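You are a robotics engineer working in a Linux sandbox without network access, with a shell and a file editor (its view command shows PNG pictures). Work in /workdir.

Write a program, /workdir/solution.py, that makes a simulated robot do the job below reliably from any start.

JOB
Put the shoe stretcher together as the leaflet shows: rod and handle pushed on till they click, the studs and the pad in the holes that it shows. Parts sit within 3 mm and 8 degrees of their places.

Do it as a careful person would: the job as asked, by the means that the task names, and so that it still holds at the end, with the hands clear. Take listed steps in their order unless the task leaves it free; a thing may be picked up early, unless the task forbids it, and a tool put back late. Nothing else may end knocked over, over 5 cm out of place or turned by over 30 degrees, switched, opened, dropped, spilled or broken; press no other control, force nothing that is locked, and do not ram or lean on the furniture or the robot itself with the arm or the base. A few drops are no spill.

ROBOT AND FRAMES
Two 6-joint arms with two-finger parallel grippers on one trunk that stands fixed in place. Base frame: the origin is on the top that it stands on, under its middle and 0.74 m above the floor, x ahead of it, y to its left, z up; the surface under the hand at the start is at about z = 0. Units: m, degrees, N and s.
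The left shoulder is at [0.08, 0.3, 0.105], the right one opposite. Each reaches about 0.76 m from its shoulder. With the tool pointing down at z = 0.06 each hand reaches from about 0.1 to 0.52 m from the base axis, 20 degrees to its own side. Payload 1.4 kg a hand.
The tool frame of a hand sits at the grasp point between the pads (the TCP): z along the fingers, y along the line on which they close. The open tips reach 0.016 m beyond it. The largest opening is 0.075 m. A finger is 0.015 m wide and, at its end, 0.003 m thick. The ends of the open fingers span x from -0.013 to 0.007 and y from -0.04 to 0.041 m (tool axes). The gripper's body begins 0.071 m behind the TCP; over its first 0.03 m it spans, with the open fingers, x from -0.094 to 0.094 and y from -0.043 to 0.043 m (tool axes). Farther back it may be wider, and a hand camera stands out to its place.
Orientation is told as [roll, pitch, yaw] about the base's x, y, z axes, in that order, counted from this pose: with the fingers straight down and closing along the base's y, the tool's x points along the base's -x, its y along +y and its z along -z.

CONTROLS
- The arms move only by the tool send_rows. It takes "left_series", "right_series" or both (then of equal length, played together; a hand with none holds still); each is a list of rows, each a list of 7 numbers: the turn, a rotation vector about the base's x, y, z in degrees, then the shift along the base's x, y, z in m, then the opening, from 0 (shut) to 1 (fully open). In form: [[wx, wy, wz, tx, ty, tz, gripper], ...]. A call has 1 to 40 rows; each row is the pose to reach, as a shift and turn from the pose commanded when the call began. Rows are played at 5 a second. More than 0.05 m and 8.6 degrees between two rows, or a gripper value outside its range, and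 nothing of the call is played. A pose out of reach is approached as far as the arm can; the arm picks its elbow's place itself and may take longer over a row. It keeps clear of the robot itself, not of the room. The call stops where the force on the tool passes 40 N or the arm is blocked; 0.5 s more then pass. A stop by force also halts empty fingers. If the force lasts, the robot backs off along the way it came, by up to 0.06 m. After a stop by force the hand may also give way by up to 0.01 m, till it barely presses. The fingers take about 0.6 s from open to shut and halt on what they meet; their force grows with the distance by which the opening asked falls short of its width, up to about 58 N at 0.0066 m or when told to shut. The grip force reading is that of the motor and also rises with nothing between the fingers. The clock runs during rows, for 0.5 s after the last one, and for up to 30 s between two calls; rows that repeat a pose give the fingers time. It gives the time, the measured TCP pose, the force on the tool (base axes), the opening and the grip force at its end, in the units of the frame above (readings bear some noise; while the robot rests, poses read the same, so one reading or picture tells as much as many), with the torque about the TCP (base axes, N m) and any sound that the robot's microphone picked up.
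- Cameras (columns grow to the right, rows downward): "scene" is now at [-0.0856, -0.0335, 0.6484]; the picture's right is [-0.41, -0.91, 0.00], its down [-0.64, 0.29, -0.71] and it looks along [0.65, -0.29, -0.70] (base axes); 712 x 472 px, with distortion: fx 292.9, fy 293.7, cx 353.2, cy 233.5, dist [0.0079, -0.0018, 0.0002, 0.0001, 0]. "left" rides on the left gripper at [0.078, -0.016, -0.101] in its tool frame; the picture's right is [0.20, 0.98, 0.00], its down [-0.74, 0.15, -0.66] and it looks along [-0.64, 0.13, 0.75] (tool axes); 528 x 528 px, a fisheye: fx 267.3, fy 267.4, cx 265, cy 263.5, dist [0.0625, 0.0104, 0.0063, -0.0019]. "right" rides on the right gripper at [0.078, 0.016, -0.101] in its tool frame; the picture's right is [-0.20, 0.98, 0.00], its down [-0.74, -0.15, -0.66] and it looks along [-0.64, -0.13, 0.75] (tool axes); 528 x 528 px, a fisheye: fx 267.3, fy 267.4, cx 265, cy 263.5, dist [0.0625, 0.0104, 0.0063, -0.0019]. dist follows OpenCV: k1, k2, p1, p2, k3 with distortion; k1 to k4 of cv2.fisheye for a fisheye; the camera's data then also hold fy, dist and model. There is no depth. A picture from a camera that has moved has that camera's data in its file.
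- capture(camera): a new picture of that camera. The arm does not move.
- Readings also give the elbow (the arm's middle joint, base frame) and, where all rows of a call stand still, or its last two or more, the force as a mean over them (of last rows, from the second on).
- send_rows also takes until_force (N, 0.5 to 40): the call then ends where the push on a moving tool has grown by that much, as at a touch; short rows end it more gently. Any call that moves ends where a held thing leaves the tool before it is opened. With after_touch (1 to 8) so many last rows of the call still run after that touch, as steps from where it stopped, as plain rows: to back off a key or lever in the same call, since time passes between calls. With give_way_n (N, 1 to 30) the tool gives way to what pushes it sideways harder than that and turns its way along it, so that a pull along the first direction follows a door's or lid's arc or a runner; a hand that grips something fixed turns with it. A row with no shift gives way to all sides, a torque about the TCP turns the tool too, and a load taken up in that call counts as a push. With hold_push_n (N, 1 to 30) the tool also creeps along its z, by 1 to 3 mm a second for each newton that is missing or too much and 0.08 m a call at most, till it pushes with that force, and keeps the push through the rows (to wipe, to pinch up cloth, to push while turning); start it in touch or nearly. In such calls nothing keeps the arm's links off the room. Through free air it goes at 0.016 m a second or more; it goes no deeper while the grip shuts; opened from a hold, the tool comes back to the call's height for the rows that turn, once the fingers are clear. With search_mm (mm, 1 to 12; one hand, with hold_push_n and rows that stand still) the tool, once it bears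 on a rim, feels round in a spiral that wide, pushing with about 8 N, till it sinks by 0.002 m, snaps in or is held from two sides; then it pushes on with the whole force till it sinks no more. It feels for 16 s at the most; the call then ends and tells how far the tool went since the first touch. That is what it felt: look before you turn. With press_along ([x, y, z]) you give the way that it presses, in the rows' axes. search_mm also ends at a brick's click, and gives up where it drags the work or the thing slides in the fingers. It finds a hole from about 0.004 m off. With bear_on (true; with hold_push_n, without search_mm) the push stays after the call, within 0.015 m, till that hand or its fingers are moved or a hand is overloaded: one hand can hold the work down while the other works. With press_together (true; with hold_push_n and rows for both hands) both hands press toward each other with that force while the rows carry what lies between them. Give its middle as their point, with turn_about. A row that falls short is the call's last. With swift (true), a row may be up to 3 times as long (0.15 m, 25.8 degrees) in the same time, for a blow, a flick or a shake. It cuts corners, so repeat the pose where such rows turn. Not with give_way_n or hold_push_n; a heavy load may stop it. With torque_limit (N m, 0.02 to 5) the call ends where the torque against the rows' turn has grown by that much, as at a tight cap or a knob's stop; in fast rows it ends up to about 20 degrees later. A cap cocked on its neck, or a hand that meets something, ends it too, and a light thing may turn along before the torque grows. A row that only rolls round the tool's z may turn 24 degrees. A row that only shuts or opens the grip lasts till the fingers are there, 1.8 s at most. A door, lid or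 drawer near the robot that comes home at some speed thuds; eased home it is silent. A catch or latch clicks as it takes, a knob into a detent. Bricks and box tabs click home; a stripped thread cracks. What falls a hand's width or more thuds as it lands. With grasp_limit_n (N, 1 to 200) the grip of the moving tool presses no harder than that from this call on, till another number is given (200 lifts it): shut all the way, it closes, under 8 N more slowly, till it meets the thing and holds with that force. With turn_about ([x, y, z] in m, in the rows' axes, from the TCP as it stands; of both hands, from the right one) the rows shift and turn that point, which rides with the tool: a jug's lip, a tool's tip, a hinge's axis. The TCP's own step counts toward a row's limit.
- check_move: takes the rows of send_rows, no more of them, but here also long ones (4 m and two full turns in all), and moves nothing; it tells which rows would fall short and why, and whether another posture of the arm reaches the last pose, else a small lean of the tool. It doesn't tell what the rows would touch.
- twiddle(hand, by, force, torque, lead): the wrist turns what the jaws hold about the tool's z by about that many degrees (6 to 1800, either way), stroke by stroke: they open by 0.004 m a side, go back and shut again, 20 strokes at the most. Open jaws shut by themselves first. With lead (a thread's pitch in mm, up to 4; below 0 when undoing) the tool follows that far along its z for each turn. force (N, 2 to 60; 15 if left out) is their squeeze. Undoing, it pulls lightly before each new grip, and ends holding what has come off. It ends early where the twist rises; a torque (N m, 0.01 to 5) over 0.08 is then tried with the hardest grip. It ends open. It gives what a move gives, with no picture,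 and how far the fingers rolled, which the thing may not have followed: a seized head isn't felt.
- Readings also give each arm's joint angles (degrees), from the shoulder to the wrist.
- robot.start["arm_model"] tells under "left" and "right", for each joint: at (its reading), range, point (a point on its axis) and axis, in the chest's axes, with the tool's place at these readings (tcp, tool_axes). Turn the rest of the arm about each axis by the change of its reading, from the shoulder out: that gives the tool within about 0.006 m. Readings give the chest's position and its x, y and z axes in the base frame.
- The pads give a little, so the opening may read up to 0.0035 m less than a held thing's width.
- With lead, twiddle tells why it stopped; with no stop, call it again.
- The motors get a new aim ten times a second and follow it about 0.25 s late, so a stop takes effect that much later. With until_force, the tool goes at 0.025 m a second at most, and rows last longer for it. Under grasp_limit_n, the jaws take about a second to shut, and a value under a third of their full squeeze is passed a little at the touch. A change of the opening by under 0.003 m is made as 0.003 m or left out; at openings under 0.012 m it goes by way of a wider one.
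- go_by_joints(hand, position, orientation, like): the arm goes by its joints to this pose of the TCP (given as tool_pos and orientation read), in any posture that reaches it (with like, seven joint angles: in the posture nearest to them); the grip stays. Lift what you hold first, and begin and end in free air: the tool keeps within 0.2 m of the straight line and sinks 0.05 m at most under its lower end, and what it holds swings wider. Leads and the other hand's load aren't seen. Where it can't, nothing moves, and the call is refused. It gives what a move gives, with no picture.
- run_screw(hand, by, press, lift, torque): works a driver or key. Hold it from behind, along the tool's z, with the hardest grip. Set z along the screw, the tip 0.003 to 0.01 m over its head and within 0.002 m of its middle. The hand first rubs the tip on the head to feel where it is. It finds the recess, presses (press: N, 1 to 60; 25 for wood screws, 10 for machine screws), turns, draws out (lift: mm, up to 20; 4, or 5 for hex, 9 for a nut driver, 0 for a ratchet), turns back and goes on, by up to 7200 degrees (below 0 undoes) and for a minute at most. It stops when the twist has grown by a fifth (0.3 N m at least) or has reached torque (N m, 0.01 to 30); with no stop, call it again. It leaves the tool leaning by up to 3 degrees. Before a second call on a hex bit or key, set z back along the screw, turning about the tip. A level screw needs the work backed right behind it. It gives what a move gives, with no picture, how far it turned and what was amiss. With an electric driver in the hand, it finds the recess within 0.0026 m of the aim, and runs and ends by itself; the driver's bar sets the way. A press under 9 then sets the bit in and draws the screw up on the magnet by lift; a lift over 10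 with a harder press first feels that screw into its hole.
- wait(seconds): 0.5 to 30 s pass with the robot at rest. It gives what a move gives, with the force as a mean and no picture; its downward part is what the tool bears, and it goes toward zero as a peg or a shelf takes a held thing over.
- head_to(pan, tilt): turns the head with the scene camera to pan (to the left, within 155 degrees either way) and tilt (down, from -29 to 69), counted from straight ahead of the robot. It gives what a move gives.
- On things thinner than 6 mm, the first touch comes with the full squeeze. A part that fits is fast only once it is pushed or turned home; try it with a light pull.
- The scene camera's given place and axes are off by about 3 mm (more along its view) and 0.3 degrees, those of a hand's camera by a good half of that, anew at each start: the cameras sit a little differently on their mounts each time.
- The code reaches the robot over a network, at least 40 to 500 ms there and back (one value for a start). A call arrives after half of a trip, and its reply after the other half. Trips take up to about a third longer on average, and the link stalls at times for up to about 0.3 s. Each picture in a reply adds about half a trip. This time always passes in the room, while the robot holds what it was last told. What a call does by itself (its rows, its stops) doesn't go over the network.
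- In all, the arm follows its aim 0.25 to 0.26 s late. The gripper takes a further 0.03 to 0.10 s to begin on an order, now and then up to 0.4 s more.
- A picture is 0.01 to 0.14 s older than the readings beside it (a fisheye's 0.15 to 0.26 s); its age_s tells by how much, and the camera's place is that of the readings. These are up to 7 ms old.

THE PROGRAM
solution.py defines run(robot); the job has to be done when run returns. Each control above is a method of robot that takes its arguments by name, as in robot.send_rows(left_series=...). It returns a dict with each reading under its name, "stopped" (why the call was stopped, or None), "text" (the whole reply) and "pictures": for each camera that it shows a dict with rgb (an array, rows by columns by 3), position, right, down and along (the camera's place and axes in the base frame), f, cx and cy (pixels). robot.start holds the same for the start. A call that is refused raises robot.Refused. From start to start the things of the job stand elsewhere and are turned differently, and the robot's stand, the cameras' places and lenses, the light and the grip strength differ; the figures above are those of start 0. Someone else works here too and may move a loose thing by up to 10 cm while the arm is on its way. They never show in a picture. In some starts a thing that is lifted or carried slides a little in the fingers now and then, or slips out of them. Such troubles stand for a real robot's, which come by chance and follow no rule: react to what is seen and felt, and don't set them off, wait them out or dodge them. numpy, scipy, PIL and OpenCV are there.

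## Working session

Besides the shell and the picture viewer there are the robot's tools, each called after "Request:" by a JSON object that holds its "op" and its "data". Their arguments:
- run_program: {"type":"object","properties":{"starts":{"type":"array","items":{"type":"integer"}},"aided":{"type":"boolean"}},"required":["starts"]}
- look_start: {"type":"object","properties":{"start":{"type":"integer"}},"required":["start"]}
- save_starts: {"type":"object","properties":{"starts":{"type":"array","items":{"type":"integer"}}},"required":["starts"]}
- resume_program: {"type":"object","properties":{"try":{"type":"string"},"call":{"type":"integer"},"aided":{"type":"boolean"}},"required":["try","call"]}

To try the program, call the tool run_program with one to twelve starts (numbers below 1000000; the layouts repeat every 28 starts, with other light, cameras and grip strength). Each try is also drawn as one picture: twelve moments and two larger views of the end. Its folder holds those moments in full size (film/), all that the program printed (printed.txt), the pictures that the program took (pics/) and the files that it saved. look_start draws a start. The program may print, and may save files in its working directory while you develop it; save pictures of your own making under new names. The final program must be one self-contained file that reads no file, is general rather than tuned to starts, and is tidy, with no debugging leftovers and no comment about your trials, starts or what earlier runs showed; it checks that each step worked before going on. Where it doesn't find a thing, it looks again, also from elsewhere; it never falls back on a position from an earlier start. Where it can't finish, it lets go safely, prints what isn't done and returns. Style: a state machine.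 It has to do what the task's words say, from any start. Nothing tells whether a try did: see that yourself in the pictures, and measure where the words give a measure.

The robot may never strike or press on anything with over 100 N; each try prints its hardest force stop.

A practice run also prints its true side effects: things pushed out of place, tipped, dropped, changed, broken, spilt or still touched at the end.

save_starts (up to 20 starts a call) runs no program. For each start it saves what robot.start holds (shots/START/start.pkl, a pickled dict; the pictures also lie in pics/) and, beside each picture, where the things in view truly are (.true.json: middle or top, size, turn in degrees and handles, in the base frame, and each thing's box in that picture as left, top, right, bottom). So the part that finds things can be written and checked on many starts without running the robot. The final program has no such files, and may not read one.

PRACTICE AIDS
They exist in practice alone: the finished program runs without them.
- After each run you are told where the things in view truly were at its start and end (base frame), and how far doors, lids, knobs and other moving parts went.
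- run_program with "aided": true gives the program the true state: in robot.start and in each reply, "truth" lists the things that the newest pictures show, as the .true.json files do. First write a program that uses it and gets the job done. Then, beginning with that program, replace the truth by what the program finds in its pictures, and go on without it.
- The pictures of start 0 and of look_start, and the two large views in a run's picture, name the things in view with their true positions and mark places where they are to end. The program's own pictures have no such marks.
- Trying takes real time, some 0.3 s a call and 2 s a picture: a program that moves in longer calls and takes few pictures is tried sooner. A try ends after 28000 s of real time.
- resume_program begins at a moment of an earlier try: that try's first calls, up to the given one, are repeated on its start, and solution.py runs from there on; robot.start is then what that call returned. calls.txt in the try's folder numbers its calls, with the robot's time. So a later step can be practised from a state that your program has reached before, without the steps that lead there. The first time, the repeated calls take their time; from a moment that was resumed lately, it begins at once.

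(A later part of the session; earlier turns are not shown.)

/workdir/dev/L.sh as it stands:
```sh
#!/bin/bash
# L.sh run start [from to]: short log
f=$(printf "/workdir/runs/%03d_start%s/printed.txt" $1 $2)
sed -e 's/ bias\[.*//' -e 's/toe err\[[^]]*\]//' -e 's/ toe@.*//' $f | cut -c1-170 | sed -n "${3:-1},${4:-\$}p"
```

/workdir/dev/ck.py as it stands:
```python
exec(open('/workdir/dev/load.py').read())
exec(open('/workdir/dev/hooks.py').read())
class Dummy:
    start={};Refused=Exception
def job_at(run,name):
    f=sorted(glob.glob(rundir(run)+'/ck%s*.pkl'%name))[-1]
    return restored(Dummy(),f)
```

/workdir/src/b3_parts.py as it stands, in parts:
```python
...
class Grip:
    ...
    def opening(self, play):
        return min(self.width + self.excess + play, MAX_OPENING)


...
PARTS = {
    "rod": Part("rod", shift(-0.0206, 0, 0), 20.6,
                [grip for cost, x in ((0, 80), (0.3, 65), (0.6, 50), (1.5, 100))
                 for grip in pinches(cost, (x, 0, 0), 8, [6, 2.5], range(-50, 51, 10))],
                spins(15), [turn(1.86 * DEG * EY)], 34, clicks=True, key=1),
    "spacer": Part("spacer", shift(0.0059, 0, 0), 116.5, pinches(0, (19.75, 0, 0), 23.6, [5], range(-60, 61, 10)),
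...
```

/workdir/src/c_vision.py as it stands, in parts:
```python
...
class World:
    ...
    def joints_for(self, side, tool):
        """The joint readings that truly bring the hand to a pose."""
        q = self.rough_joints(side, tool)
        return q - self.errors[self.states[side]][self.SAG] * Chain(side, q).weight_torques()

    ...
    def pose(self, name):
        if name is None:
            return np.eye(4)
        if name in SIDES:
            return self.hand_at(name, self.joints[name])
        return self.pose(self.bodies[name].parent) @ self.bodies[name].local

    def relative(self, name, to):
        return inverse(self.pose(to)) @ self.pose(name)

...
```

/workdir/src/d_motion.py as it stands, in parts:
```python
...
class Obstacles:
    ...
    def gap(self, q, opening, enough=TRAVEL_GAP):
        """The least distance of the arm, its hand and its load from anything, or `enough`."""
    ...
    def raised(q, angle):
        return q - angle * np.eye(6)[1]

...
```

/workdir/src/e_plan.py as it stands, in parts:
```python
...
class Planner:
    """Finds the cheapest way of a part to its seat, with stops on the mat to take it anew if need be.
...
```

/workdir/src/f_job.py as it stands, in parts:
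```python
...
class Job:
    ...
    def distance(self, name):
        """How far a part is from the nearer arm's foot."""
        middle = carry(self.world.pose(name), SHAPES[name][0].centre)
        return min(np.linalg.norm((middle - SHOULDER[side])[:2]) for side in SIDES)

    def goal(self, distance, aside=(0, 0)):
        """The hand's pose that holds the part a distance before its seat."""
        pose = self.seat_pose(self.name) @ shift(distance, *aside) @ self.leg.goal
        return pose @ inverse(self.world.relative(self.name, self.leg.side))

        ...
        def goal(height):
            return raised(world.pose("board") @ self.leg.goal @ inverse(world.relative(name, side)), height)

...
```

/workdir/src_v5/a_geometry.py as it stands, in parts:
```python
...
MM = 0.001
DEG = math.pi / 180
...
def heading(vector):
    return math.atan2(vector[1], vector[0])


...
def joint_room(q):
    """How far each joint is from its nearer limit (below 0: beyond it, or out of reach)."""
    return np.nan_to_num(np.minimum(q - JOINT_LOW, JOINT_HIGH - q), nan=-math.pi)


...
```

```bash
cd /workdir && dev/L.sh 29 406 108 200
```

```text
   plan cost 1.7
      left c 0.0 g 0.0 [19.8  0.   0. ] tilt 0 q [-19  26  93  59   1 -74] at [-16.6  96.1] yaw 59
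      left c 1.7 g 0.0 [19.8  0.   0. ] tilt 15 q [-29  25  93  54  15 -24] at [-64.2  40.3] yaw -1
MAKE_ROOM spacer [call 123, 322 s, clock 276]
  look 42 [129] r spacer 1.00/17 | spacer err[-3.1 0.2 -0.4]  miss[-156.4 389.7 -188.5]
  look 43 [131] r spacer 1.00/16 | spacer err[-3.1 0.4 -0.5]  miss[-155.9 389.7 -188.9]
  look 44 [133] r spacer 1.00/16 stud3 0.70/10 | spacer err[-3. 0.5 -0.6]  miss[-155.7 389.7 -189.1]
  look 45 [135] r heel 0.70/37 spacer 1.00/12 | spacer err[-3. 0.6 -0.6]  miss[-155.5 389.7 -189.1]
  look 46 [138] r | spacer err[-3. 0.6 -0.6]  miss[-155.4 389.8 -189.2]
TAKE spacer [call 138, 352 s, clock 312]
  look 47 [143] l spacer 1.00/36 | spacer err[-3.1 0.3 -0.6]  miss[-1.9 0.2 -63.5]
  look 48 [145] l spacer 0.98/41 | spacer err[-3.1 0.2 -0.6]  miss[0. 0.6 -33.9]
  look 49 [147] l spacer 1.00/44 | spacer err[-3.1 0.2 -0.6]  miss[-0.3 -0.3 -18.3]
  look 50 [149] l spacer 0.97/31 | spacer err[-3.2 0.1 -0.6]  miss[-0. 0. 0.3]
  look 51 [152] l spacer 0.96/56 | spacer err[-2.7 0.5 -0.1] 
   closed 22.5 for 23.6
MAKE_ROOM spacer [call 152, 415 s, clock 348]
LINE_UP spacer [call 152, 415 s, clock 348]
  TROUBLE the left hand can't reach its goal
RECOVER spacer [call 152, 415 s, clock 348]
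  look 52 [153] l spacer 0.98/56 | spacer err[-3.8 0.1 0. ] 
CHOOSE spacer [call 153, 416 s, clock 348]
PLAN spacer [call 153, 416 s, clock 348]
   plan cost 2.5
      left c 0.0 g 0.0 [19.8  0.   0. ] tilt 1 q [-19  26  89  65   0 -74] at [-18.   96.3] yaw 59
      left c 1.5 g 0.0 [19.8  0.   0. ] tilt 15 q [-29  25  94  54  14 -24] at [-65.5  39.7] yaw -1
MAKE_ROOM spacer [call 153, 416 s, clock 348]
LINE_UP spacer [call 153, 416 s, clock 348]
  TROUBLE the left hand can't reach its goal
RECOVER spacer [call 153, 417 s, clock 348]
  look 53 [154] l spacer 0.98/55 | spacer err[-3.9 0. 0.1] 
CHOOSE spacer [call 154, 419 s, clock 348]
PLAN spacer [call 154, 419 s, clock 348]
   plan cost 3.5
      left c 0.0 g 0.0 [19.8  0.   0. ] tilt 1 q [-19  26  89  65   0 -74] at [-18.   96.2] yaw 59
      left c 1.5 g 0.0 [19.8  0.   0. ] tilt 15 q [-29  25  94  54  14 -24] at [-65.5  39.6] yaw -1
MAKE_ROOM spacer [call 154, 419 s, clock 348]
LINE_UP spacer [call 154, 419 s, clock 348]
  TROUBLE the left hand can't reach its goal
RECOVER spacer [call 154, 419 s, clock 348]
  look 54 [155] l spacer 0.96/56 | spacer err[-4. -0. 0.1] 
CHOOSE spacer [call 155, 421 s, clock 348]
PLAN spacer [call 155, 421 s, clock 348]
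   plan cost 10.6
      left c 0.0 g 0.0 [19.8  0.   0. ] tilt 1 q [-19  26  89  65   0 -74] at [-18.1  96.2] yaw 59
      left c 0.0 g 0.0 [19.8  0.   0. ] tilt 0 q [-24  34  81  63   0 -19] at [-19.8 110. ] yaw 0
      left c 0.0 g 0.0 [19.8  0.   0. ] tilt 0 q [-23  34  81  63   0 -19] at [-19.8 110. ] yaw 0
      left c 1.6 g 0.0 [19.8  0.   0. ] tilt 15 q [-29  25  94  54  14 -24] at [-65.6  39.6] yaw -1
MAKE_ROOM spacer [call 155, 422 s, clock 348]
PUT_DOWN spacer [call 160, 442 s, clock 368]
  look 55 [162] l spacer 1.00/55 | spacer err[-3.8 0. 0.2] 
  look 56 [164] l toe 0.73/49 spacer 1.00/50 | spacer err[-3.8 -0.1 0. ] 
  look 57 [168] l spacer 0.97/37 | spacer err[-3.2 -0.4 -0.2]  miss[-0.3 -0. -54.9]
CHOOSE spacer [call 168, 461 s, clock 384]
PLAN spacer [call 168, 461 s, clock 384]
   plan cost 4.7
      left c 0.0 g 0.0 [19.8  0.   0. ] tilt 0 q [-23  34  81  63   1 -18] at [-19.8 110. ] yaw -1
      left c 1.7 g 0.0 [19.8  0.   0. ] tilt 15 q [-29  25  94  54  15 -24] at [-65.2  39.1] yaw -1
MAKE_ROOM spacer [call 168, 462 s, clock 384]
  look 58 [174] r spacer 1.00/13 | spacer err[-2.9 -0.2 -0.2]  miss[266.9 333.8 -192. ]
  look 59 [176] r spacer 0.91/11 | spacer err[-3. -0.2 -0.2]  miss[266.4 334. -192. ]
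  look 60 [178] r spacer 1.00/14 | spacer err[-3. -0.2 -0.3]  miss[265.9 334.5 -191.8]
  look 61 [180] r heel 0.64/36 spacer 1.00/11 | spacer err[-3. -0.1 -0.3]  miss[265.9 334.6 -191.5]
  look 62 [183] r | spacer err[-3.1 -0.1 -0.3]  miss[265.9 334.7 -191.4]
TAKE spacer [call 183, 492 s, clock 420]
  look 63 [187] l toe 0.73/51 spacer 1.00/36 | spacer err[-3.1 -0.2 -0.3]  miss[-1.5 -0.2 -64.8]
  look 64 [189] l toe 0.71/51 spacer 0.97/40 | spacer err[-3.2 -0.2 -0.3]  miss[-0.2 0.2 -36.9]
  look 65 [191] l spacer 0.98/44 | spacer err[-3.2 -0.2 -0.3]  miss[0.8 0.1 -15.5]
  look 66 [193] l spacer 1.00/35 | spacer err[-3.2 -0.2 -0.4]  miss[-1.7 -0.8 -0.9]
  look 67 [196] l spacer 0.98/57 | spacer err[-3. 0.6 -0.3] 
   closed 22.2 for 23.6
MAKE_ROOM spacer [call 196, 532 s, clock 450]
LINE_UP spacer [call 196, 532 s, clock 450]
  TROUBLE the left hand can't reach its goal
RECOVER spacer [call 196, 532 s, clock 450]
  look 68 [197] l spacer 1.00/58 | spacer err[-3.2 0.6 -0.3] 
CHOOSE spacer [call 197, 535 s, clock 450]
PLAN spacer [call 197, 535 s, clock 450]
   plan cost 5.7
      left c 0.0 g 0.0 [19.8  0.   0. ] tilt 1 q [-23  34  76  69   1 -18] at [-21.5 109.6] yaw -1
      left c 1.7 g 0.0 [19.8  0.   0. ] tilt 30 q [-23  23 101  45  29 -20] at [-64.8  39.3] yaw -1
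MAKE_ROOM spacer [call 197, 535 s, clock 450]
LINE_UP spacer [call 197, 535 s, clock 450]
  look 69 [199] l spacer 1.00/58 | spacer err[-2.7 0.5 0.2]  off[134.9 3.2 15. ] tilt[0.4 0.6]
   exert r 3deg [-2.6 -1.4 -3.8] F [-0.8 -3.   8. ]
  look 70 [202] l spacer 1.00/48 | spacer err[-1.9 0.4 0.2]  off[127.9 -1.2 -3.7] tilt[-0.2 -0.3]
   followed spacer [ 0.4 -0.7 -0.   0.1  0.1  1.9]
  look 71 [204] l spacer 1.00/49 | spacer err[-1.9 0.6 0.1]  off[121.9 -2. 1.8] tilt[-0.1 0.9]
  look 72 [206] l spacer 0.98/49 | spacer err[-2.1 0.8 0.4]  off[123.2 0.7 0.4] tilt[0.1 0.2]
ENGAGE spacer [call 206, 571 s, clock 468]
  look 73 [208] l spacer 1.00/42 handle 0.73/11 | spacer err[-2.7 0.4 0.4]  off[104.6 0.2 0.3] tilt[-0. 0.2]
SEAT spacer [call 208, 582 s, clock 473]
  look 74 [210] l spacer 1.00/43 | spacer err[-2.6 -0.1 0.2]  off[70.8 0.4 0.2] tilt[-0.2 -0. ]
```

```bash
cd /workdir && sed -n 60,196p src/a_geometry.py
```

```text
    result[:3, 3] = -pose[:3, 3] @ pose[:3, :3]
    return result


def carry(pose, points):
    return np.asarray(points) @ pose[:3, :3].T + pose[:3, 3]


def turn_between(start, end):
    """The rotation vector, in the outer axes, from one pose to another."""
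    return Rotation.from_matrix(end[:3, :3] @ start[:3, :3].T).as_rotvec()


def nudged(pose, step):
    """The pose turned about its origin and shifted, both in the outer axes."""
    result = turn(step[:3]) @ pose
    result[:3, 3] = pose[:3, 3] + step[3:]
    return result


def twist_matrix(axes, origin):
    """Maps a step along `axes` (turn about `origin`, shift) to a twist in the base frame."""
    result = np.zeros((6, 6))
    result[:3, :3] = result[3:, 3:] = axes
    result[3:, :3] = skew(origin) @ axes
    return result


def step_between(start, end):
    """The step that `nudged` takes from one pose to another."""
    return np.concatenate([turn_between(start, end), end[:3, 3] - start[:3, 3]])


def spread(degrees, millimetres):
    """The uncertainty of a pose: turns about and shifts along three axes."""
    return np.concatenate([np.broadcast_to(degrees, 3) * DEG, np.broadcast_to(millimetres, 3) * MM])


def heading(vector):
    return math.atan2(vector[1], vector[0])


def angle_between(a, b):
    return math.acos(np.clip(unit(a) @ unit(b), -1, 1))


# ---------------------------------------------------------------- arm kinematics

SIDES = ("left", "right")
SHOULDER = {"left": np.array([0.06, 0.3, 0.105]), "right": np.array([0.06, -0.3, 0.105])}
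SHOULDER_OUT, UPPER_ARM, FOREARM, WRIST = 0.02, 0.264, 0.25224, 0.074
ELBOW_STRAIGHT = 13.76 * DEG
TOOL_OFFSET = np.array([0.044, 0, 0.1663])
JOINT_LOW = np.array([-148, -88, 14, -88, -88, -118]) * DEG
JOINT_HIGH = np.array([148, 118, 175, 88, 88, 118]) * DEG
STIFFNESS = np.array([80.0, 80, 80, 10, 10, 10])  # N m per radian that a joint lies off its aim
FINGERS_DOWN = np.diag([-1.0, 1, -1, 1])
MAX_OPENING = 0.075


class Chain:
    """An arm at given joint angles: a point on each joint's axis, the axes and the tool's pose."""

    def __init__(self, side, q):
        out = np.array([math.cos(q[0]), math.sin(q[0]), 0])
        across = np.array([-out[1], out[0], 0])

        def slope(angle):
            return out * math.sin(angle) + EZ * math.cos(angle)

        pitch = q[1] + q[2] + q[3]
        shoulder = SHOULDER[side] + SHOULDER_OUT * out
        elbow = shoulder + UPPER_ARM * slope(q[1])
        wrist = elbow + FOREARM * slope(q[1] + q[2] - ELBOW_STRAIGHT)
        centre = wrist + WRIST * slope(pitch)
        swing = slope(pitch + math.pi / 2)
        z_axis = slope(pitch) * math.cos(q[4]) - across * math.sin(q[4])
        y_axis = across * math.cos(q[4]) + slope(pitch) * math.sin(q[4])
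        cos, sin = math.cos(q[5]), math.sin(q[5])
        self.tool = np.eye(4)
        self.tool[:3, :3] = np.array([swing * cos + y_axis * sin, y_axis * cos - swing * sin, z_axis]).T
        self.tool[:3, 3] = centre + self.tool[:3, :3] @ TOOL_OFFSET
        self.points = np.array([SHOULDER[side], shoulder, elbow, wrist, centre, centre])
        self.axes = np.array([EZ, across, across, across, swing, z_axis])

    def twists(self):
        return np.vstack([self.axes.T, np.cross(self.points, self.axes).T])

    def torques(self, force, point):
        """The joint torques that exert `force` at `point`."""
        return np.cross(self.axes, point - self.points) @ force

    def weight_torques(self):
        """The torques that the arm's own weight puts on its joints."""
        masses = ((1.5, self.points[1:3].mean(0), 2), (1.0, self.points[2:4].mean(0), 3),
                  (0.9, self.points[4], 4), (0.8, carry(self.tool, [-0.035, 0, -0.1]), 6))
        return sum(self.torques(-9.81 * kg * EZ, at) * (np.arange(6) < n) for kg, at, n in masses)


def solve_joints(side, tools):
    """The joint angles for one tool pose or many, whatever their limits; NaN beyond the arm's length."""
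    axes = tools[..., :3, :3]
    x, y, z = np.moveaxis(tools[..., :3, 3] - axes @ TOOL_OFFSET - SHOULDER[side], -1, 0)
    q0 = np.arctan2(y, x)
    cos, sin = np.cos(q0)[..., None], np.sin(q0)[..., None]
    outward, across = cos * axes[..., 0, :] + sin * axes[..., 1, :], cos * axes[..., 1, :] - sin * axes[..., 0, :]
    pitch = (np.arctan2(outward[..., 2], axes[..., 2, 2]) + 0.5) % (2 * math.pi) - 0.5
    out, up = np.hypot(x, y) - SHOULDER_OUT - WRIST * np.sin(pitch), z - WRIST * np.cos(pitch)
    bend = (out * out + up * up - UPPER_ARM ** 2 - FOREARM ** 2) / (2 * UPPER_ARM * FOREARM)
    bend = np.arccos(np.where(np.abs(bend) <= 1, bend, np.nan))
    q1 = np.arctan2(out, up) - np.arctan2(FOREARM * np.sin(bend), UPPER_ARM + FOREARM * np.cos(bend))
    q2 = bend + ELBOW_STRAIGHT
    return np.stack([q0, q1, q2, pitch - q1 - q2, np.arcsin(np.clip(-across[..., 2], -1, 1)),
                     np.arctan2(across[..., 0], across[..., 1])], axis=-1)


def joint_room(q):
    """How far each joint is from its nearer limit (below 0: beyond it, or out of reach)."""
    return np.nan_to_num(np.minimum(q - JOINT_LOW, JOINT_HIGH - q), nan=-math.pi)


def read_tool(reply, side):
    pose = shift(reply[side + "_tool_pos"])
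    pose[:3, :3] = Rotation.from_euler("xyz", reply[side + "_orientation"], degrees=True).as_matrix()
    return pose @ FINGERS_DOWN


def read_joints(reply, side):
    """The joint angles; the tool's pose gives them more finely, except with a stretched elbow."""
    q = np.delete(np.array(reply[side + "_joint angles"], float), 2) * DEG
    q[4] -= math.pi / 2
    if side == "left":
        q[[0, 4, 5]] *= -1
    fine = solve_joints(side, read_tool(reply, side))
    return fine if np.abs(fine - q).max() < 1.0 * DEG else q
```

```bash
cd /workdir && cat > dev/t61.py <<'E'
exec(open('/workdir/dev/ck.py').read())
import sys
job,st=job_at(sys.argv[1],sys.argv[2])
w=job.world; side=job.leg.side; e=PARTS[job.name].entry
print(st, job.name, side)
for d,h in ((0,0),(e+.006,0),(e+.012,0),(e+.015,0),(e+.015,.015)):
    q=w.joints_for(side,raised(job.goal(d),h)); print(d,h,q/DEG,joint_room(q)/DEG)
E
python3 dev/t61.py 29/406 152_LINE_UP; dev/L.sh 29 511 120 135
```

```text
State.LINE_UP spacer left
0 0 [-29.1  24.7  94.2  53.5  14.3 -24.2] [118.9  93.3  80.2  34.5  73.7  93.8]
0.12250000000000001 0 [-23.9  56.8  40.6  76.4  14.7 -18.9] [124.1  61.2  26.6  11.6  73.3  99.1]
0.1285 0 [-23.7  59.9  34.8  79.2  14.8 -18.7] [124.3  58.1  20.8   8.8  73.2  99.3]
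0.1315 0 [-23.6  61.7  31.2  81.   14.8 -18.6] [124.4  56.3  17.2   7.   73.2  99.4]
0.1315 0.015 [-23.6  65.7  19.8  88.4  14.8 -18.6] [124.4  52.3   5.8  -0.4  73.2  99.4]
  look 50 [146] l heel 0.71/24 spacer 1.00/69 | spacer err[4.9 -2.7 -0.5]  miss[-2.9 -2.1 -65.5]
  look 51 [148] l spacer 0.92/36 | spacer err[4.9 -2.7 -0.5]  miss[0.9 -0.2 -34.6]
  look 52 [150] l spacer 0.95/37 | spacer err[4.9 -2.7 -0.5]  miss[-0.3 -0.5 -17.7]
  look 53 [152] l spacer 1.00/24 left 0.37/19 | spacer err[4.9 -2.7 -0.5]  miss[-0.4 -0.4 -1.1]
  look 54 [155] l heel 0.70/10 spacer 0.91/54 | spacer err[5.1 -3.2 -0.1] 
   closed 22.4 for 23.6
MAKE_ROOM spacer [call 155, 478 s, clock 403]
LINE_UP spacer [call 155, 478 s, clock 403]
  TROUBLE the left hand can't reach its goal
RECOVER spacer [call 155, 478 s, clock 403]
  look 55 [156] l spacer 0.94/54 | spacer err[5. -3.3 -0. ] 
CHOOSE spacer [call 156, 480 s, clock 403]
PLAN spacer [call 156, 480 s, clock 403]
   plan cost 3.8
      left c 0.0 g 0.0 [19.8  0.   0. ] tilt 1 q [-17  30  84  71   1 -71] at [-20.1  97.3] yaw 60
      left c 2.8 g 0.0 [19.8  0.   0. ] tilt 30 q [-22  27  95  52  30 -16] at [-65.5  38.2] yaw -2
```

```bash
cd /workdir && dev/L.sh 29 363 222 312
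```

```text
   plan cost 3.7
      right c 1.0 g 0.5 [25.8  0.   0. ] tilt 35 q [ 53  51  57  36  -9 -15] at [-3.7 99.5] yaw 69
      right c 2.2 g 0.5 [25.8  0.   0. ] tilt 35 q [51 52 51 52 27 42] at [28.3 43.7] yaw 1
MAKE_ROOM handle [call 277, 937 s, clock 749]
  look 101 [284] l handle 0.82/34 | handle err[-4.1 1.2 0.6]  miss[452.1 -59.5 -569.1]
  look 102 [286] l handle 0.85/34 | handle err[-4.2 0.9 0.5]  miss[454.3 -50.8 -567.7]
  look 103 [288] l handle 0.81/31 | handle err[-4.2 0.9 0.4]  miss[456. -49.9 -566.4]
  look 104 [290] l handle 0.76/25 | handle err[-4.2 0.9 0.3]  miss[457.3 -44. -565.8]
  look 105 [293] l heel 0.74/27 handle 0.94/18 stud1 0.67/12 | handle err[-4.2 0.9 0.3]  miss[458.5 -44. -564.8]
TAKE handle [call 293, 978 s, clock 799]
  look 106 [297] r rod 0.65/17 spacer 0.67/39 handle 0.91/45 | handle err[-4.4 0.9 0.3]  miss[-3.3 -3.3 -64.3]
  look 107 [299] r handle 0.85/40 | handle err[-4.5 0.9 0.3]  miss[0.6 -0.5 -34.2]
  look 108 [301] r handle 0.93/30 | handle err[-4.6 0.8 0.4]  miss[0.4 -1.6 -16.6]
  look 109 [303] r handle 0.82/40 | handle err[-4.6 0.8 0.4]  miss[-1.5 0.3 -2.6]
  look 110 [305] r handle 0.84/38 | handle err[-4.6 0.8 0.4]  miss[-0.1 0.4 0.4]
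   followed handle [-1.4  5.8 -0.9  1.1 -1.5 -6. ]
  look 111 [308] r handle 0.69/85 | handle err[-4.9 -3.3 3.1] 
   closed 53.6 for 53.6
MAKE_ROOM handle [call 308, 1009 s, clock 836]
LINE_UP handle [call 308, 1009 s, clock 836]
   followed handle [-5.6 -4.5 -3.5 -1.  -1.5  4.9]
  look 112 [310] r rack 0.71/35 handle 0.97/96 | handle err[-4.1 1.5 0.4]  off[37.5 1.7 16. ] tilt[6.8 4.8]
  TROUBLE the right hand can't reach its goal
RECOVER handle [call 310, 1016 s, clock 842]
CHOOSE handle [call 310, 1016 s, clock 842]
PLAN handle [call 310, 1016 s, clock 842]
   plan cost 11.2
      right c 0.0 g 0.0 [25.8  0.   0. ] tilt 42 q [50 59 36 55 32 39] at [65.1 45.2] yaw 7
      right c 2.5 g 0.0 [25.8  0.   0. ] tilt 37 q [ 54  48  63  30  -5 -16] at [-4.2 94.3] yaw 75
      right c 1.1 g 0.5 [25.8  0.   0. ] tilt 35 q [ 52  52  54  39 -13 -21] at [-4.2 94.3] yaw 75
      right c 2.3 g 0.5 [25.8  0.   0. ] tilt 35 q [51 52 49 53 27 42] at [27.6 43.1] yaw 1
MAKE_ROOM handle [call 310, 1016 s, clock 842]
PUT_DOWN handle [call 315, 1041 s, clock 864]
  look 113 [317] r handle 0.84/82 | handle err[-4. 0.3 0.6] 
  look 114 [319] r rod 0.64/25 handle 0.67/43 | handle err[-3.8 -0.3 0.4] 
  look 115 [323] r rod 0.73/11 spacer 0.60/29 handle 0.85/46 | handle err[-2.1 3. -0.1]  miss[1.8 0.3 -57.5]
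CHOOSE handle [call 323, 1063 s, clock 884]
PLAN handle [call 323, 1063 s, clock 884]
   plan cost 5.0
      right c 1.3 g 0.5 [25.8  0.   0. ] tilt 35 q [ 52  53  53  39 -11 -17] at [-3.  98.4] yaw 70
      right c 2.2 g 0.5 [25.8  0.   0. ] tilt 35 q [51 51 51 52 27 42] at [27.5 43. ] yaw 1
MAKE_ROOM handle [call 323, 1064 s, clock 884]
  look 116 [329] l handle 0.75/32 | handle err[-2.5 1.8 0.3]  miss[460.9 -12.2 -567.6]
  look 117 [331] l handle 0.77/35 | handle err[-2.6 1.6 0.3]  miss[461.8 -7.2 -566.7]
  look 118 [333] l handle 0.81/32 | handle err[-2.6 1.5 0.3]  miss[462.7 -4. -565.9]
  look 119 [335] l handle 0.74/27 | handle err[-2.6 1.5 0.2]  miss[463.3 -1.3 -565.4]
  look 120 [338] l heel 0.69/29 handle 0.85/20 stud1 0.58/12 | handle err[-2.6 1.5 0.2]  miss[464.9 -1.5 -564.1]
TAKE handle [call 338, 1101 s, clock 929]
  look 121 [342] r rod 0.64/22 handle 0.96/47 | handle err[-3. 1.3 0.2]  miss[-3.4 1.3 -63.3]
  look 122 [344] r handle 0.94/36 | handle err[-3. 1.3 0.2]  miss[0.1 -0.4 -33.8]
  look 123 [346] r rod 0.20/25 handle 0.96/24 | handle err[-3. 1.3 0.2]  miss[-2.1 0.7 -19. ]
  look 124 [348] r handle 1.00/28 | handle err[-3.1 1.2 0.3]  miss[-0.2 -1.1 -0.1]
  look 125 [351] r handle 0.80/100 | handle err[-2.4 0.6 0.2] 
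   closed 53.6 for 53.6
MAKE_ROOM handle [call 351, 1130 s, clock 961]
LINE_UP handle [call 351, 1130 s, clock 961]
  TROUBLE the right hand can't reach its goal
RECOVER handle [call 351, 1130 s, clock 961]
CHOOSE handle [call 351, 1130 s, clock 961]
PLAN handle [call 351, 1130 s, clock 961]
   plan cost 4.5
      right c 0.0 g 0.0 [25.8  0.   0. ] tilt 36 q [ 52  53  45  47 -13 -16] at [-1.  95.9] yaw 72
      right c 2.5 g 0.0 [25.8  0.   0. ] tilt 36 q [52 53 48 54 29 43] at [27.6 43.2] yaw 1
MAKE_ROOM handle [call 351, 1130 s, clock 961]
LINE_UP handle [call 351, 1130 s, clock 961]
  TROUBLE the right hand can't reach its goal
RECOVER handle [call 351, 1130 s, clock 961]
CHOOSE handle [call 351, 1130 s, clock 961]
PLAN handle [call 351, 1130 s, clock 961]
   plan cost 12.6
      right c 0.0 g 0.0 [25.8  0.   0. ] tilt 36 q [ 52  53  45  47 -13 -16] at [-1.  95.9] yaw 72
      right c 2.0 g 0.0 [25.8  0.   0. ] tilt 36 q [41 61 39 43  8  7] at [115.9  21.8] yaw 30
      left c 0.8 g 0.5 [25.8  0.   0. ] tilt 40 q [-32  43  71  43 -33 -54] at [115.9  21.8] yaw 30
      left c 3.3 g 0.5 [25.8  0.   0. ] tilt 40 q [-34  16 110  17 -20 -26] at [27.6 43.2] yaw 1
MAKE_ROOM handle [call 351, 1131 s, clock 961]
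PUT_DOWN handle [call 357, 1157 s, clock 989]
  look 126 [359] r board 0.67/163 handle 0.85/99 | handle err[-2.3 0.5 0.1] 
  look 127 [361] r heel 0.73/52 handle 0.89/99 | handle err[-2.5 0.8 -0.4] 
  look 128 [365] r handle 0.98/87 | handle err[-2.6 2.1 -0.1]  miss[-0.1 4. -54.7]
CHOOSE handle [call 365, 1177 s, clock 1007]
PLAN handle [call 365, 1177 s, clock 1007]
   plan cost 9.6
      right c 3.3 g 0.5 [25.8  0.   0. ] tilt 40 q [39 54 54 31  1  6] at [117.8  20.2] yaw 32
      right c 3.0 g 0.5 [25.8  0.   0. ] tilt 40 q [52 48 58 45 31 43] at [27.9 42.7] yaw -0
MAKE_ROOM handle [call 365, 1178 s, clock 1007]
  look 129 [373] l | handle err[-2.9 1.9 -0.1]  miss[322.7 -301.2 -553.6]
  look 130 [375] l heel 0.69/26 | handle err[-2.9 1.9 -0.1]  miss[322.8 -300.8 -553.5]
  look 131 [377] l | handle err[-2.9 1.9 -0.1]  miss[322.9 -300.6 -553.6]
  look 132 [379] l heel 0.71/28 | handle err[-2.9 1.9 -0.1]  miss[322.9 -300.5 -553.5]
  look 133 [382] l | handle err[-2.9 1.9 -0.1]  miss[322.9 -300.4 -553.5]
TAKE handle [call 382, 1217 s, clock 1061]
```

```bash
cd /workdir && dev/L.sh 29 511 1 40 | cut -c1-150; echo ...; dev/L.sh 29 511 240 300 | cut -c1-150
```

```text
SURVEY None [call 0, 0 s, clock 0]
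  look 1 [2] s board 0.54/177 spacer 0.62/13 LOST['heel']
   leaflet off [-16.2  -4.3] -19
  look 2 [4] r rod 0.68/111 LOST['heel']
   leaflet off [24.5  1.7] -1
  look 3 [8] l LOST['heel']
   leaflet off [17.4 -2.1] -1
  look 4 [11] s board 0.54/177 rod 0.74/34 LOST['heel']
   leaflet off [17.5 -2.2] -1
CHOOSE rod [call 11, 27 s, clock 30]
FIND rod [call 11, 27 s, clock 30]
  look 5 [12] s board 0.54/177 rod 0.76/34 spacer 0.62/13 LOST['heel'] | rod err[3.6 -1.7 -0.3] 
  look 6 [15] l spacer 0.62/16 LOST['heel'] | rod err[4.4 -1.7 -0.2] 
  search heel False 7 [15] l spacer 0.62/16 LOST['heel'] | rod err[4.4 -1.7 -0.2] 
  look 8 [17] l LOST['heel'] | rod err[4.5 -1.8 -0.2] 
  search heel True err[-14.3 -0.6 3.1] 9 [17] l | rod err[4.5 -1.8 -0.2] 
CHOOSE rod [call 17, 64 s, clock 52]
DRAW_BOARD rod [call 17, 64 s, clock 52]
  look 10 [20] l | rod err[4.7 -1.9 -0.3] 
  look 11 [22] l | rod err[4.8 -2. -0.3] 
  look 12 [26] r heel 0.74/58 rod 0.74/112 | rod err[4.9 -2.7 -0.4] 
  look 13 [28] r heel 0.70/54 rod 0.73/131 spacer 0.62/13 | rod err[4.9 -2.8 -0.3] 
   tips z 0.0066 0.0033   exert l 25deg [ -2.1 -14.5   0.4] F [ 2.3 22.7  1.1] r 23deg [-1.  14.7  1.6] F [  4.4 -21.4   0.2]
   tips z 0.0066 0.0032   exert l 25deg [-0.5  0.1  0. ] F [ 5.5 21.4  1. ] r 23deg [-0.5  0.  -0.1] F [  5.7 -20.8   1.3]
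   tips z 0.0067 0.0033   exert l 25deg [-0.5  0.2  0. ] F [ 7.2 22.4  1.8] r 24deg [-0.5 -0.2  0.1] F [  6.5 -22.7   1.4]
   tips z 0.0067 0.0032   exert l 25deg [-1.5  0.2  0.1] F [ 8.5 22.5 -0.3] r 25deg [-0.5  0.  -0.1] F [  8.6 -21.6   2.1]
   tips z 0.0063 0.003   exert l 26deg [-1.   0.6 -0.4] F [ 1.4 22.7 -2.4] r 26deg [-0.6  0.3 -0.2] F [  9. -21.   2.]
   tips z 0.0064 0.0027   exert l 26deg [-14.2  -0.4   0.2] F [ 8.8 24.4  1.5] r 26deg [-12.9  -0.2  -0.2] F [  9.3 -21.1   1.4]
   tips z 0.006 0.0025   exert l 26deg [-15.6   1.1  -0.3] F [ 8.8 23.2  2.3] r 26deg [-15.1   0.1  -0.2] F [  9.5 -20.2   2.5]
   tips z 0.0064 0.0026   exert l 26deg [-14.6   0.5   0.4] F [ 9.9 23.2  3.4] r 26deg [-14.1   0.3   0. ] F [ 10.8 -20.6   1.7]
   tips z 0.0062 0.0024   exert l 26deg [-16.1   0.6  -0.1] F [ 7.7 22.9  3. ] r 26deg [-15.8  -0.1  -0.1] F [  9.2 -21.6   2.4]
   tips z 0.0063 0.0024   exert l 26deg [-16.3   0.4   0.1] F [ 7.1 24.1  2.6] r 26deg [-16.2  -0.2  -0.1] F [ 10.  -21.1   2.4]
   tips z 0.0062 0.0023   exert l 26deg [-16.4   1.2  -0.1] F [ 7.7 23.4  2.5] r 26deg [-16.7   0.5  -0. ] F [ 10.4 -21.1   1.2]
   tips z 0.0079 0.0012   exert l 0deg [1.6 4.6 1.7] F [-0.7  1.7 -0.6] r 0deg [ 1.9 -6.3 -1.1] F [ 2.3 -1.9  0.8]
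  look 14 [46] s board 0.61/151 rod 0.89/37 handle 0.71/17 | rod err[4.8 -3.5 -0.2] 
  look 15 [47] l | rod err[4.8 -3.5 -0.3] 
  look 16 [48] r rod 0.76/99 right 0.58/106 | rod err[4.8 -3.3 -0.2] 
   drawn 94 [([0.395, 0.031, 0.005], -6.0)] [399.3  27.6]
CHOOSE rod [call 48, 143 s, clock 123]
PLAN rod [call 48, 143 s, clock 123]
...
  look 83 [233] r spacer 1.00/52 | spacer err[6.1 -2.9 -0.3]  miss[-5.6 -2.9 -68.3]
  look 84 [235] r spacer 0.93/30 | spacer err[6. -2.9 -0.3]  miss[-0.6 -0.3 -35.9]
  look 85 [237] r spacer 0.96/27 | spacer err[6. -3. -0.3]  miss[-0.5 0.4 -17. ]
  look 86 [239] r spacer 0.97/30 | spacer err[6. -3. -0.4]  miss[-1.5 -0.6 -1.6]
  look 87 [241] r spacer 1.00/29 | spacer err[6. -2.9 -0.4]  miss[-1. -1.2 -1.4]
  look 88 [243] r spacer 0.94/31 | spacer err[6. -3. -0.4]  miss[-1. -0.3 -3.3]
  look 89 [245] r spacer 0.97/31 | spacer err[5.9 -2.9 -0.4]  miss[-0.6 -0.6 -1.7]
  look 90 [247] r spacer 0.97/32 | spacer err[5.9 -2.9 -0.4]  miss[-1.1 -1.4 -1.3]
  look 91 [250] r spacer 1.00/52 | spacer err[5.8 -2.9 0.3] 
   closed 22.7 for 23.6
MAKE_ROOM spacer [call 250, 748 s, clock 648]
LINE_UP spacer [call 250, 748 s, clock 648]
   followed heel [  0.    0.   -3.  -11.2  -2.9  -0. ]
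  look 92 [253] r heel 0.67/24 spacer 1.00/53 | spacer err[6.1 -2.6 -0.4]  off[137.3 -2.9 19.6] tilt[-0.5 0.3]
   exert l 3deg [-4.9  5.4 -4.2] F [-0.1 -0.4  8.6]
  look 93 [256] r spacer 0.93/30 | spacer err[6. -2.2 -0. ]  off[127.8 1. -6.8] tilt[0.3 -0.6]
  look 94 [258] r spacer 1.00/36 | spacer err[6.2 -2.1 -0. ]  off[121.1 1. 0. ] tilt[0.1 -0.1]
  look 95 [260] r spacer 1.00/37 | spacer err[6.3 -2.7 -0.3]  off[121. -0.4 -1.2] tilt[-0.1 -0.1]
  look 96 [262] r spacer 1.00/37 | spacer err[6.5 -1.9 -0.6]  off[122.1 -0.6 -0.5] tilt[-0.1 -0.2]
ENGAGE spacer [call 262, 794 s, clock 680]
  look 97 [264] r spacer 1.00/35 | spacer err[5.8 -2.5 -0.8]  off[105.2 -0.7 -0.8] tilt[-0.4 0.1]
SEAT spacer [call 264, 807 s, clock 687]
  look 98 [266] r toe 0.72/53 spacer 1.00/36 | spacer err[5.1 -2.1 -0.4]  off[72.9 -0.4 -0.5] tilt[0.4 0.2]
  look 99 [268] r spacer 1.00/32 | spacer err[5. -1.9 -0.4]  off[37.8 -0.1 -0.4] tilt[0.7 0.2]
  look 100 [270] r spacer 1.00/17 | spacer err[4.5 -1.1 -0.3]  off[3.6 -0. -0.3] tilt[0.9 -0.2]
   exert r 6deg [-5.7  2.1  0.3] F [ 4.5  0.2 -0.7] l 1deg [ 1.3 -1.   0.2] F [-3.9  0.7  7.7]
   exert l 0deg [-0.6 -0.6  0.6] F [ 0.   0.3 -0.2] r 0deg [ 4.6 -1.5  0.4] F [-0.2  0.2 -0.1]
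  look 101 [273] r spacer 1.00/16 | spacer err[6. -1.5 -1. ]  off[1.1 -0. 0.1] tilt[0.8 -0.4]
LET_GO spacer [call 273, 862 s, clock 712]
CHECK spacer [call 275, 872 s, clock 718]
  look 102 [276] r heel 0.70/10 spacer 1.00/39 | spacer err[6.5 -1.8 0.6]  off[0.5 -0.3 -0.4] tilt[-0.1 -0.2]
CHOOSE spacer [call 276, 874 s, clock 718]
PLAN heel [call 276, 874 s, clock 718]
   plan cost inf
  TROUBLE the heel is out of reach
RECOVER heel [call 276, 881 s, clock 718]
DEV STOP
```

```bash
cd /workdir && cat src/b3_parts.py; cat dev/t59.py; cat dev/m.py
```

```text
# ---------------------------------------------------------------- how the parts are held and where they belong

TIP_LENGTH, TIP_HALF_WIDTH = 15.35 * MM, 6 * MM


class Grip:
    """A way to hold a part: the tool's pose in the part's frame and the point midway between the pads.

    mounts: the part can be put on with it. excess: how much wider the part is for a hand that comes askew.
    """

    def __init__(self, cost, tool, point, width, mounts, excess=0.0):
        self.cost, self.tool, self.point, self.width, self.mounts, self.excess = cost, tool, point, width, mounts, excess

    def opening(self, play):
        return min(self.width + self.excess + play, MAX_OPENING)


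def pinches(cost, point, width, depths, pitches, base=FINGERS_DOWN, mounts=True, pitch_cost=0.0, excess=0):
    """Grips that close along the y of `base` on a point (mm), with the fingertips a depth (mm) past it.

    The hand is pitched about that line, with its camera on either side; the mouth's side is better.
    """
    point = np.array(point) * MM
    return [Grip(cost + 1.2 * flip + 0.5 * rank + pitch_cost * pitch ** 2,
                 shift(point) @ base @ turn(pitch * EY) @ turn(flip * math.pi * EZ) @ shift(0, 0, depth * MM - TIP_LENGTH),
                 point, width * MM, mounts, excess * MM)
            for pitch in np.array(pitches) * DEG for flip in (0, 1) for rank, depth in enumerate(depths)]


def spins(degrees):
    return [turn(angle * DEG * EX) for angle in range(0, 360, degrees)]


def lying(name, attitude, key=0):
    """A thing in an attitude with its lowest point at height 0 and its solid number `key` over the origin."""
    lowest = min(carry(attitude, solid.corners)[:, 2].min() for solid in SHAPES[name] if solid.opaque)
    return shift(*-carry(attitude, SHAPES[name][key].centre)[:2], -lowest) @ attitude


class Part:
    """All that is known of a part beforehand.

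    seat: its pose at home in the toe block's frame. entry: how far (mm) it is engaged there.
    twins: turns that leave it looking the same. rests: how it may lie on a level top, the usual way
    first. push: the force that seats it, or the most that is tried if it clicks. above: how much
    higher (mm) it is lined up, to keep it off the mat.
    """

    def __init__(self, name, seat, entry, grips, twins, rests, push, clicks=False, above=0, key=0):
        self.seat, self.entry, self.grips, self.twins = seat, entry * MM, grips, twins
        self.rests, self.key = [lying(name, attitude, key) for attitude in rests], key
        self.push, self.clicks, self.above = push, clicks, above * MM
        self.on_rod = abs(seat[0, 0]) > 0.5


def button(name, hole, width, head, slope):
    base = inverse(UP) @ FINGERS_DOWN
    grips = pinches(0, (head, 0, 0), width, [1.7], range(-60, 61, 10), base, pitch_cost=4)
    grips += pinches(1, (head, 0, 0), width, [1.7], range(70, 291, 20), base, mounts=False)
    return Part(name, shift(np.array(HOLES[hole]) * MM + 1.2 * MM * EZ) @ UP, 12, grips, spins(15),
                [turn(-slope * DEG * EY), turn(90 * DEG * EY)], 15)


def heel_grips():
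    around, above = range(-180, 180, 10), range(-70, 71, 5)
    grips = [grip for cost, x in ((0, 20), (0.2, 10), (0.2, 30)) for grip in pinches(cost, (x, 0, 2), 52, [4], around)]
    grips += pinches(0.3, (20, 0, 13), 52, [4], above)
    grips += pinches(0.5, (27.2, 0, 11), 54.5, [4], sorted({*around, *above}), turn(90 * DEG * EZ) @ FINGERS_DOWN, False)
    for yaw in (-20, 20, 70, 110):
        grips += pinches(3, (24, 0, 12), 52, [4], above, turn(yaw * DEG * EZ) @ FINGERS_DOWN, False, excess=9)
    return grips


PARTS = {
    "rod": Part("rod", shift(-0.0206, 0, 0), 20.6,
                [grip for cost, x in ((0, 80), (0.3, 65), (0.6, 50), (1.5, 100))
                 for grip in pinches(cost, (x, 0, 0), 8, [6, 2.5], range(-50, 51, 10))],
                spins(15), [turn(1.86 * DEG * EY)], 34, clicks=True, key=1),
    "spacer": Part("spacer", shift(0.0059, 0, 0), 116.5, pinches(0, (19.75, 0, 0), 23.6, [5], range(-60, 61, 10)),
                   spins(15), [np.eye(4), UP], 6),
    "heel": Part("heel", shift(0.046, 0, 0), 76.4, heel_grips(), spins(360),
                 spins(90) + [UP], 8, above=4),
    "handle": Part("handle", shift(0.1032, 0, 0), 19.2,
                   pinches(0, (25.75, 0, 0), 53.6, [6, 3], range(-60, 61, 5)),
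                   spins(180), [np.eye(4)], 34, clicks=True),
    "stud1": button("stud1", 0, 16, 3.7, 24), "stud2": button("stud2", 3, 16, 3.7, 24),
    "stud3": button("stud3", 4, 16, 3.7, 24), "pad": button("pad", 6, 27.4, 4.2, 41),
}
ON_RACK = {"rod": shift(-0.086, -0.009, 0.0237), "spacer": shift(0.115, -0.009, 0.0262),
           "handle": shift(0.222, 0.015, 0.0252), "pad": shift(-0.2353, 0.03, 0.0237) @ UP,
           "stud1": shift(-0.1644, -0.03, 0.0237) @ UP, "stud2": shift(-0.2124, -0.03, 0.0237) @ UP,
           "stud3": shift(-0.2604, -0.03, 0.0237) @ UP}
exec(open('/workdir/dev/ck.py').read())
job,st=job_at('28/363','282_PLAN');w=job.world
print(w.relative('handle','board')[:3,3]/MM, heading(w.relative('handle','board')[:3,0])/DEG, job.holder)
p=Planner(w,'handle')
T=p.pick
for pl in range(2):
  for h in np.nonzero(np.isfinite(T.costs[pl]))[0]:
    side,grip=p.holds[h]
    tools=T.sweep(T.poses[pl]@grip.tool)
    g=[round(p.obstacles[side].gap(w.joints_for(side,t),grip.opening(0.016),0.01)/MM,1) for t in tools]
    if min(g)>-3: print(side,'tilt %.0f'%(math.acos(-tools[0][2,2])/DEG),grip.cost,T.costs[pl,h].round(2),[float(x) for x in g],'mount',p.mount.costs[:,h].min().round(1))
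job,st=job_at('28/376','221_DRAW_RACK');w=job.world
ob=Obstacles(w,'left');print('376 gap',ob.gap(w.joints['left'],w.opening['left'])/MM, ob.gap(PARKED['left'],w.opening['left'])/MM, w.joints['left']/DEG,w.joints['right']/DEG)
for room in (0.025,0.0125,0.005):
    print(room,find_route(ob,w.joints['left'],PARKED['left'],w.opening['left'],room,job.rig.dice) is not None)
ob.weights[:]=1;print(ob.gap(w.joints['left'],w.opening['left'])/MM)
for room in (0.025,0.0125,0.005):
    print(room,find_route(ob,w.joints['left'],PARKED['left'],w.opening['left'],room,job.rig.dice) is not None)
import sys,glob,cv2,numpy as np
sys.path.insert(0,'/workdir/dev')
from common import mont,lab
from common import rundir
run=rundir(sys.argv[1])
ids=[int(a) for a in sys.argv[2:]]
n=1 if len(ids)==1 else 2 if len(ids)<=4 else 3 if len(ids)<=9 else 4
size={1:1056,2:800,3:560,4:420}[n]
ims=[]
for i in ids:
    im=cv2.imread(run+'/o%03d.jpg'%i);k=size/im.shape[1]
    ims.append(lab(cv2.resize(im,None,fx=k,fy=k,interpolation=cv2.INTER_AREA),i))
mont(ims,n,'/workdir/v/a.png')
```

```bash
cd /workdir && cat > dev/t62.py <<'E'
exec(open('/workdir/dev/ck.py').read())
import sys
job,st=job_at(sys.argv[1],sys.argv[2]);w=job.world; name=job.name
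P=w.pose(name)
print(name,P[:3,3]/MM,heading(P[:3,0])/DEG,'board',w.relative(name,'board')[:3,3]/MM, heading(w.relative(name,'board')[:3,0])/DEG,'dist',job.distance(name),'up',P[2,:3])
p=Planner(w,name)
T=p.pick
print('finite picks',np.isfinite(T.costs).sum(),'finite mounts',np.isfinite(p.mount.costs).sum())
for pl in range(len(T.poses)):
  for h in np.nonzero(np.isfinite(T.costs[pl]))[0]:
    side,grip=p.holds[h]
    tools=T.sweep(T.poses[pl]@grip.tool)
    g=[round(p.obstacles[side].gap(w.joints_for(side,t),grip.opening(0.016),0.01)/MM,1) for t in tools]
    print(side,'tilt %.0f'%(math.acos(-tools[0][2,2])/DEG),grip.point/MM,grip.cost,T.costs[pl,h].round(2),[float(x) for x in g],'mount',p.mount.costs[:,h].min().round(1))
E
python3 dev/t62.py 29/511 276_PLAN | head -50; python3 dev/m.py 29/511 9 14 92 102
```

```text
heel [698.4  94.5  34. ] -136.8716559022188 board [290.1  98.4  25. ] -130.69153306277587 dist 0.656956102996776 up [-0. -1. -0.]
finite picks 126 finite mounts 48
left tilt 90 [20.  0.  2.] 0.0 6.66 [-40.9, -33.5, -59.0] mount inf
left tilt 90 [20.  0.  2.] 1.2 6.66 [-34.3, -13.9, -35.9] mount inf
left tilt 90 [20.  0.  2.] 0.0 6.87 [-47.3, -40.1, -71.2] mount inf
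left tilt 90 [20.  0.  2.] 1.2 6.64 [-33.7, -16.3, -47.6] mount inf
left tilt 89 [20.  0.  2.] 0.0 8.34 [-50.4, -43.2, -74.9] mount inf
left tilt 89 [20.  0.  2.] 1.2 6.63 [-35.5, -24.2, -60.8] mount inf
left tilt 89 [20.  0.  2.] 1.2 6.64 [-41.1, -33.4, -67.9] mount inf
left tilt 92 [20.  0.  2.] 0.0 6.97 [-46.2, -29.1, -46.2] mount inf
left tilt 92 [20.  0.  2.] 0.0 6.78 [-45.9, -37.3, -43.3] mount inf
left tilt 92 [20.  0.  2.] 0.0 6.77 [-34.2, -25.3, -46.9] mount inf
left tilt 92 [20.  0.  2.] 1.2 7.51 [-43.3, -20.2, -40.3] mount inf
left tilt 91 [20.  0.  2.] 0.0 6.76 [-35.4, -19.3, -40.5] mount inf
left tilt 91 [20.  0.  2.] 1.2 6.76 [-46.4, -28.0, -42.7] mount inf
left tilt 91 [20.  0.  2.] 0.0 6.75 [-34.0, -17.7, -34.5] mount inf
left tilt 91 [20.  0.  2.] 1.2 6.75 [-42.6, -35.6, -50.4] mount inf
left tilt 91 [20.  0.  2.] 0.0 6.73 [-34.3, -16.3, -35.3] mount inf
left tilt 91 [20.  0.  2.] 1.2 6.73 [-35.0, -21.5, -43.7] mount inf
left tilt 91 [20.  0.  2.] 0.0 6.72 [-35.5, -15.1, -34.3] mount inf
left tilt 91 [20.  0.  2.] 1.2 6.72 [-34.0, -17.9, -34.1] mount inf
left tilt 90 [20.  0.  2.] 0.0 6.7 [-34.2, -16.1, -38.6] mount inf
left tilt 90 [20.  0.  2.] 1.2 6.7 [-34.0, -16.5, -35.3] mount inf
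left tilt 90 [20.  0.  2.] 0.0 6.68 [-33.4, -22.6, -50.2] mount inf
left tilt 90 [20.  0.  2.] 1.2 6.68 [-35.4, -15.2, -34.1] mount inf
left tilt 90 [10.  0.  2.] 0.2 6.66 [-45.2, -37.3, -62.2] mount inf
left tilt 90 [10.  0.  2.] 1.4 6.66 [-34.1, -13.7, -39.9] mount inf
left tilt 90 [10.  0.  2.] 0.2 7.07 [-47.6, -43.3, -70.6] mount inf
left tilt 90 [10.  0.  2.] 1.4 6.64 [-33.9, -17.2, -51.7] mount inf
left tilt 89 [10.  0.  2.] 1.4 6.63 [-36.9, -28.8, -60.8] mount inf
left tilt 89 [10.  0.  2.] 1.4 6.66 [-44.1, -37.9, -72.7] mount inf
left tilt 92 [10.  0.  2.] 0.2 6.9 [-47.5, -28.6, -47.4] mount inf
left tilt 92 [10.  0.  2.] 0.2 6.78 [-39.1, -31.5, -39.6] mount inf
left tilt 92 [10.  0.  2.] 0.2 6.77 [-34.7, -20.8, -47.1] mount inf
left tilt 92 [10.  0.  2.] 1.4 7.6 [-39.2, -19.1, -41.0] mount inf
left tilt 91 [10.  0.  2.] 0.2 6.76 [-35.0, -19.0, -34.5] mount inf
left tilt 91 [10.  0.  2.] 1.4 6.76 [-44.1, -25.5, -40.6] mount inf
left tilt 91 [10.  0.  2.] 0.2 6.75 [-33.6, -17.5, -34.3] mount inf
left tilt 91 [10.  0.  2.] 1.4 6.75 [-35.2, -28.3, -46.8] mount inf
left tilt 91 [10.  0.  2.] 0.2 6.73 [-34.5, -16.1, -35.4] mount inf
left tilt 91 [10.  0.  2.] 1.4 6.73 [-34.6, -19.0, -35.3] mount inf
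left tilt 91 [10.  0.  2.] 0.2 6.72 [-35.2, -14.9, -34.2] mount inf
left tilt 91 [10.  0.  2.] 1.4 6.72 [-33.7, -17.7, -33.9] mount inf
left tilt 90 [10.  0.  2.] 0.2 6.7 [-33.9, -16.5, -41.7] mount inf
left tilt 90 [10.  0.  2.] 1.4 6.7 [-34.3, -16.3, -35.2] mount inf
left tilt 90 [10.  0.  2.] 0.2 6.68 [-35.8, -27.1, -51.6] mount inf
left tilt 90 [10.  0.  2.] 1.4 6.68 [-35.4, -15.0, -34.0] mount inf
left tilt 90 [30.  0.  2.] 0.2 6.66 [-37.0, -28.9, -59.0] mount inf
left tilt 90 [30.  0.  2.] 1.4 6.66 [-34.6, -14.1, -34.9] mount inf
left tilt 90 [30.  0.  2.] 0.2 6.69 [-43.6, -35.7, -66.4] mount infException ignored on flushing sys.stdout:
BrokenPipeError: [Errno 32] Broken pipe
```

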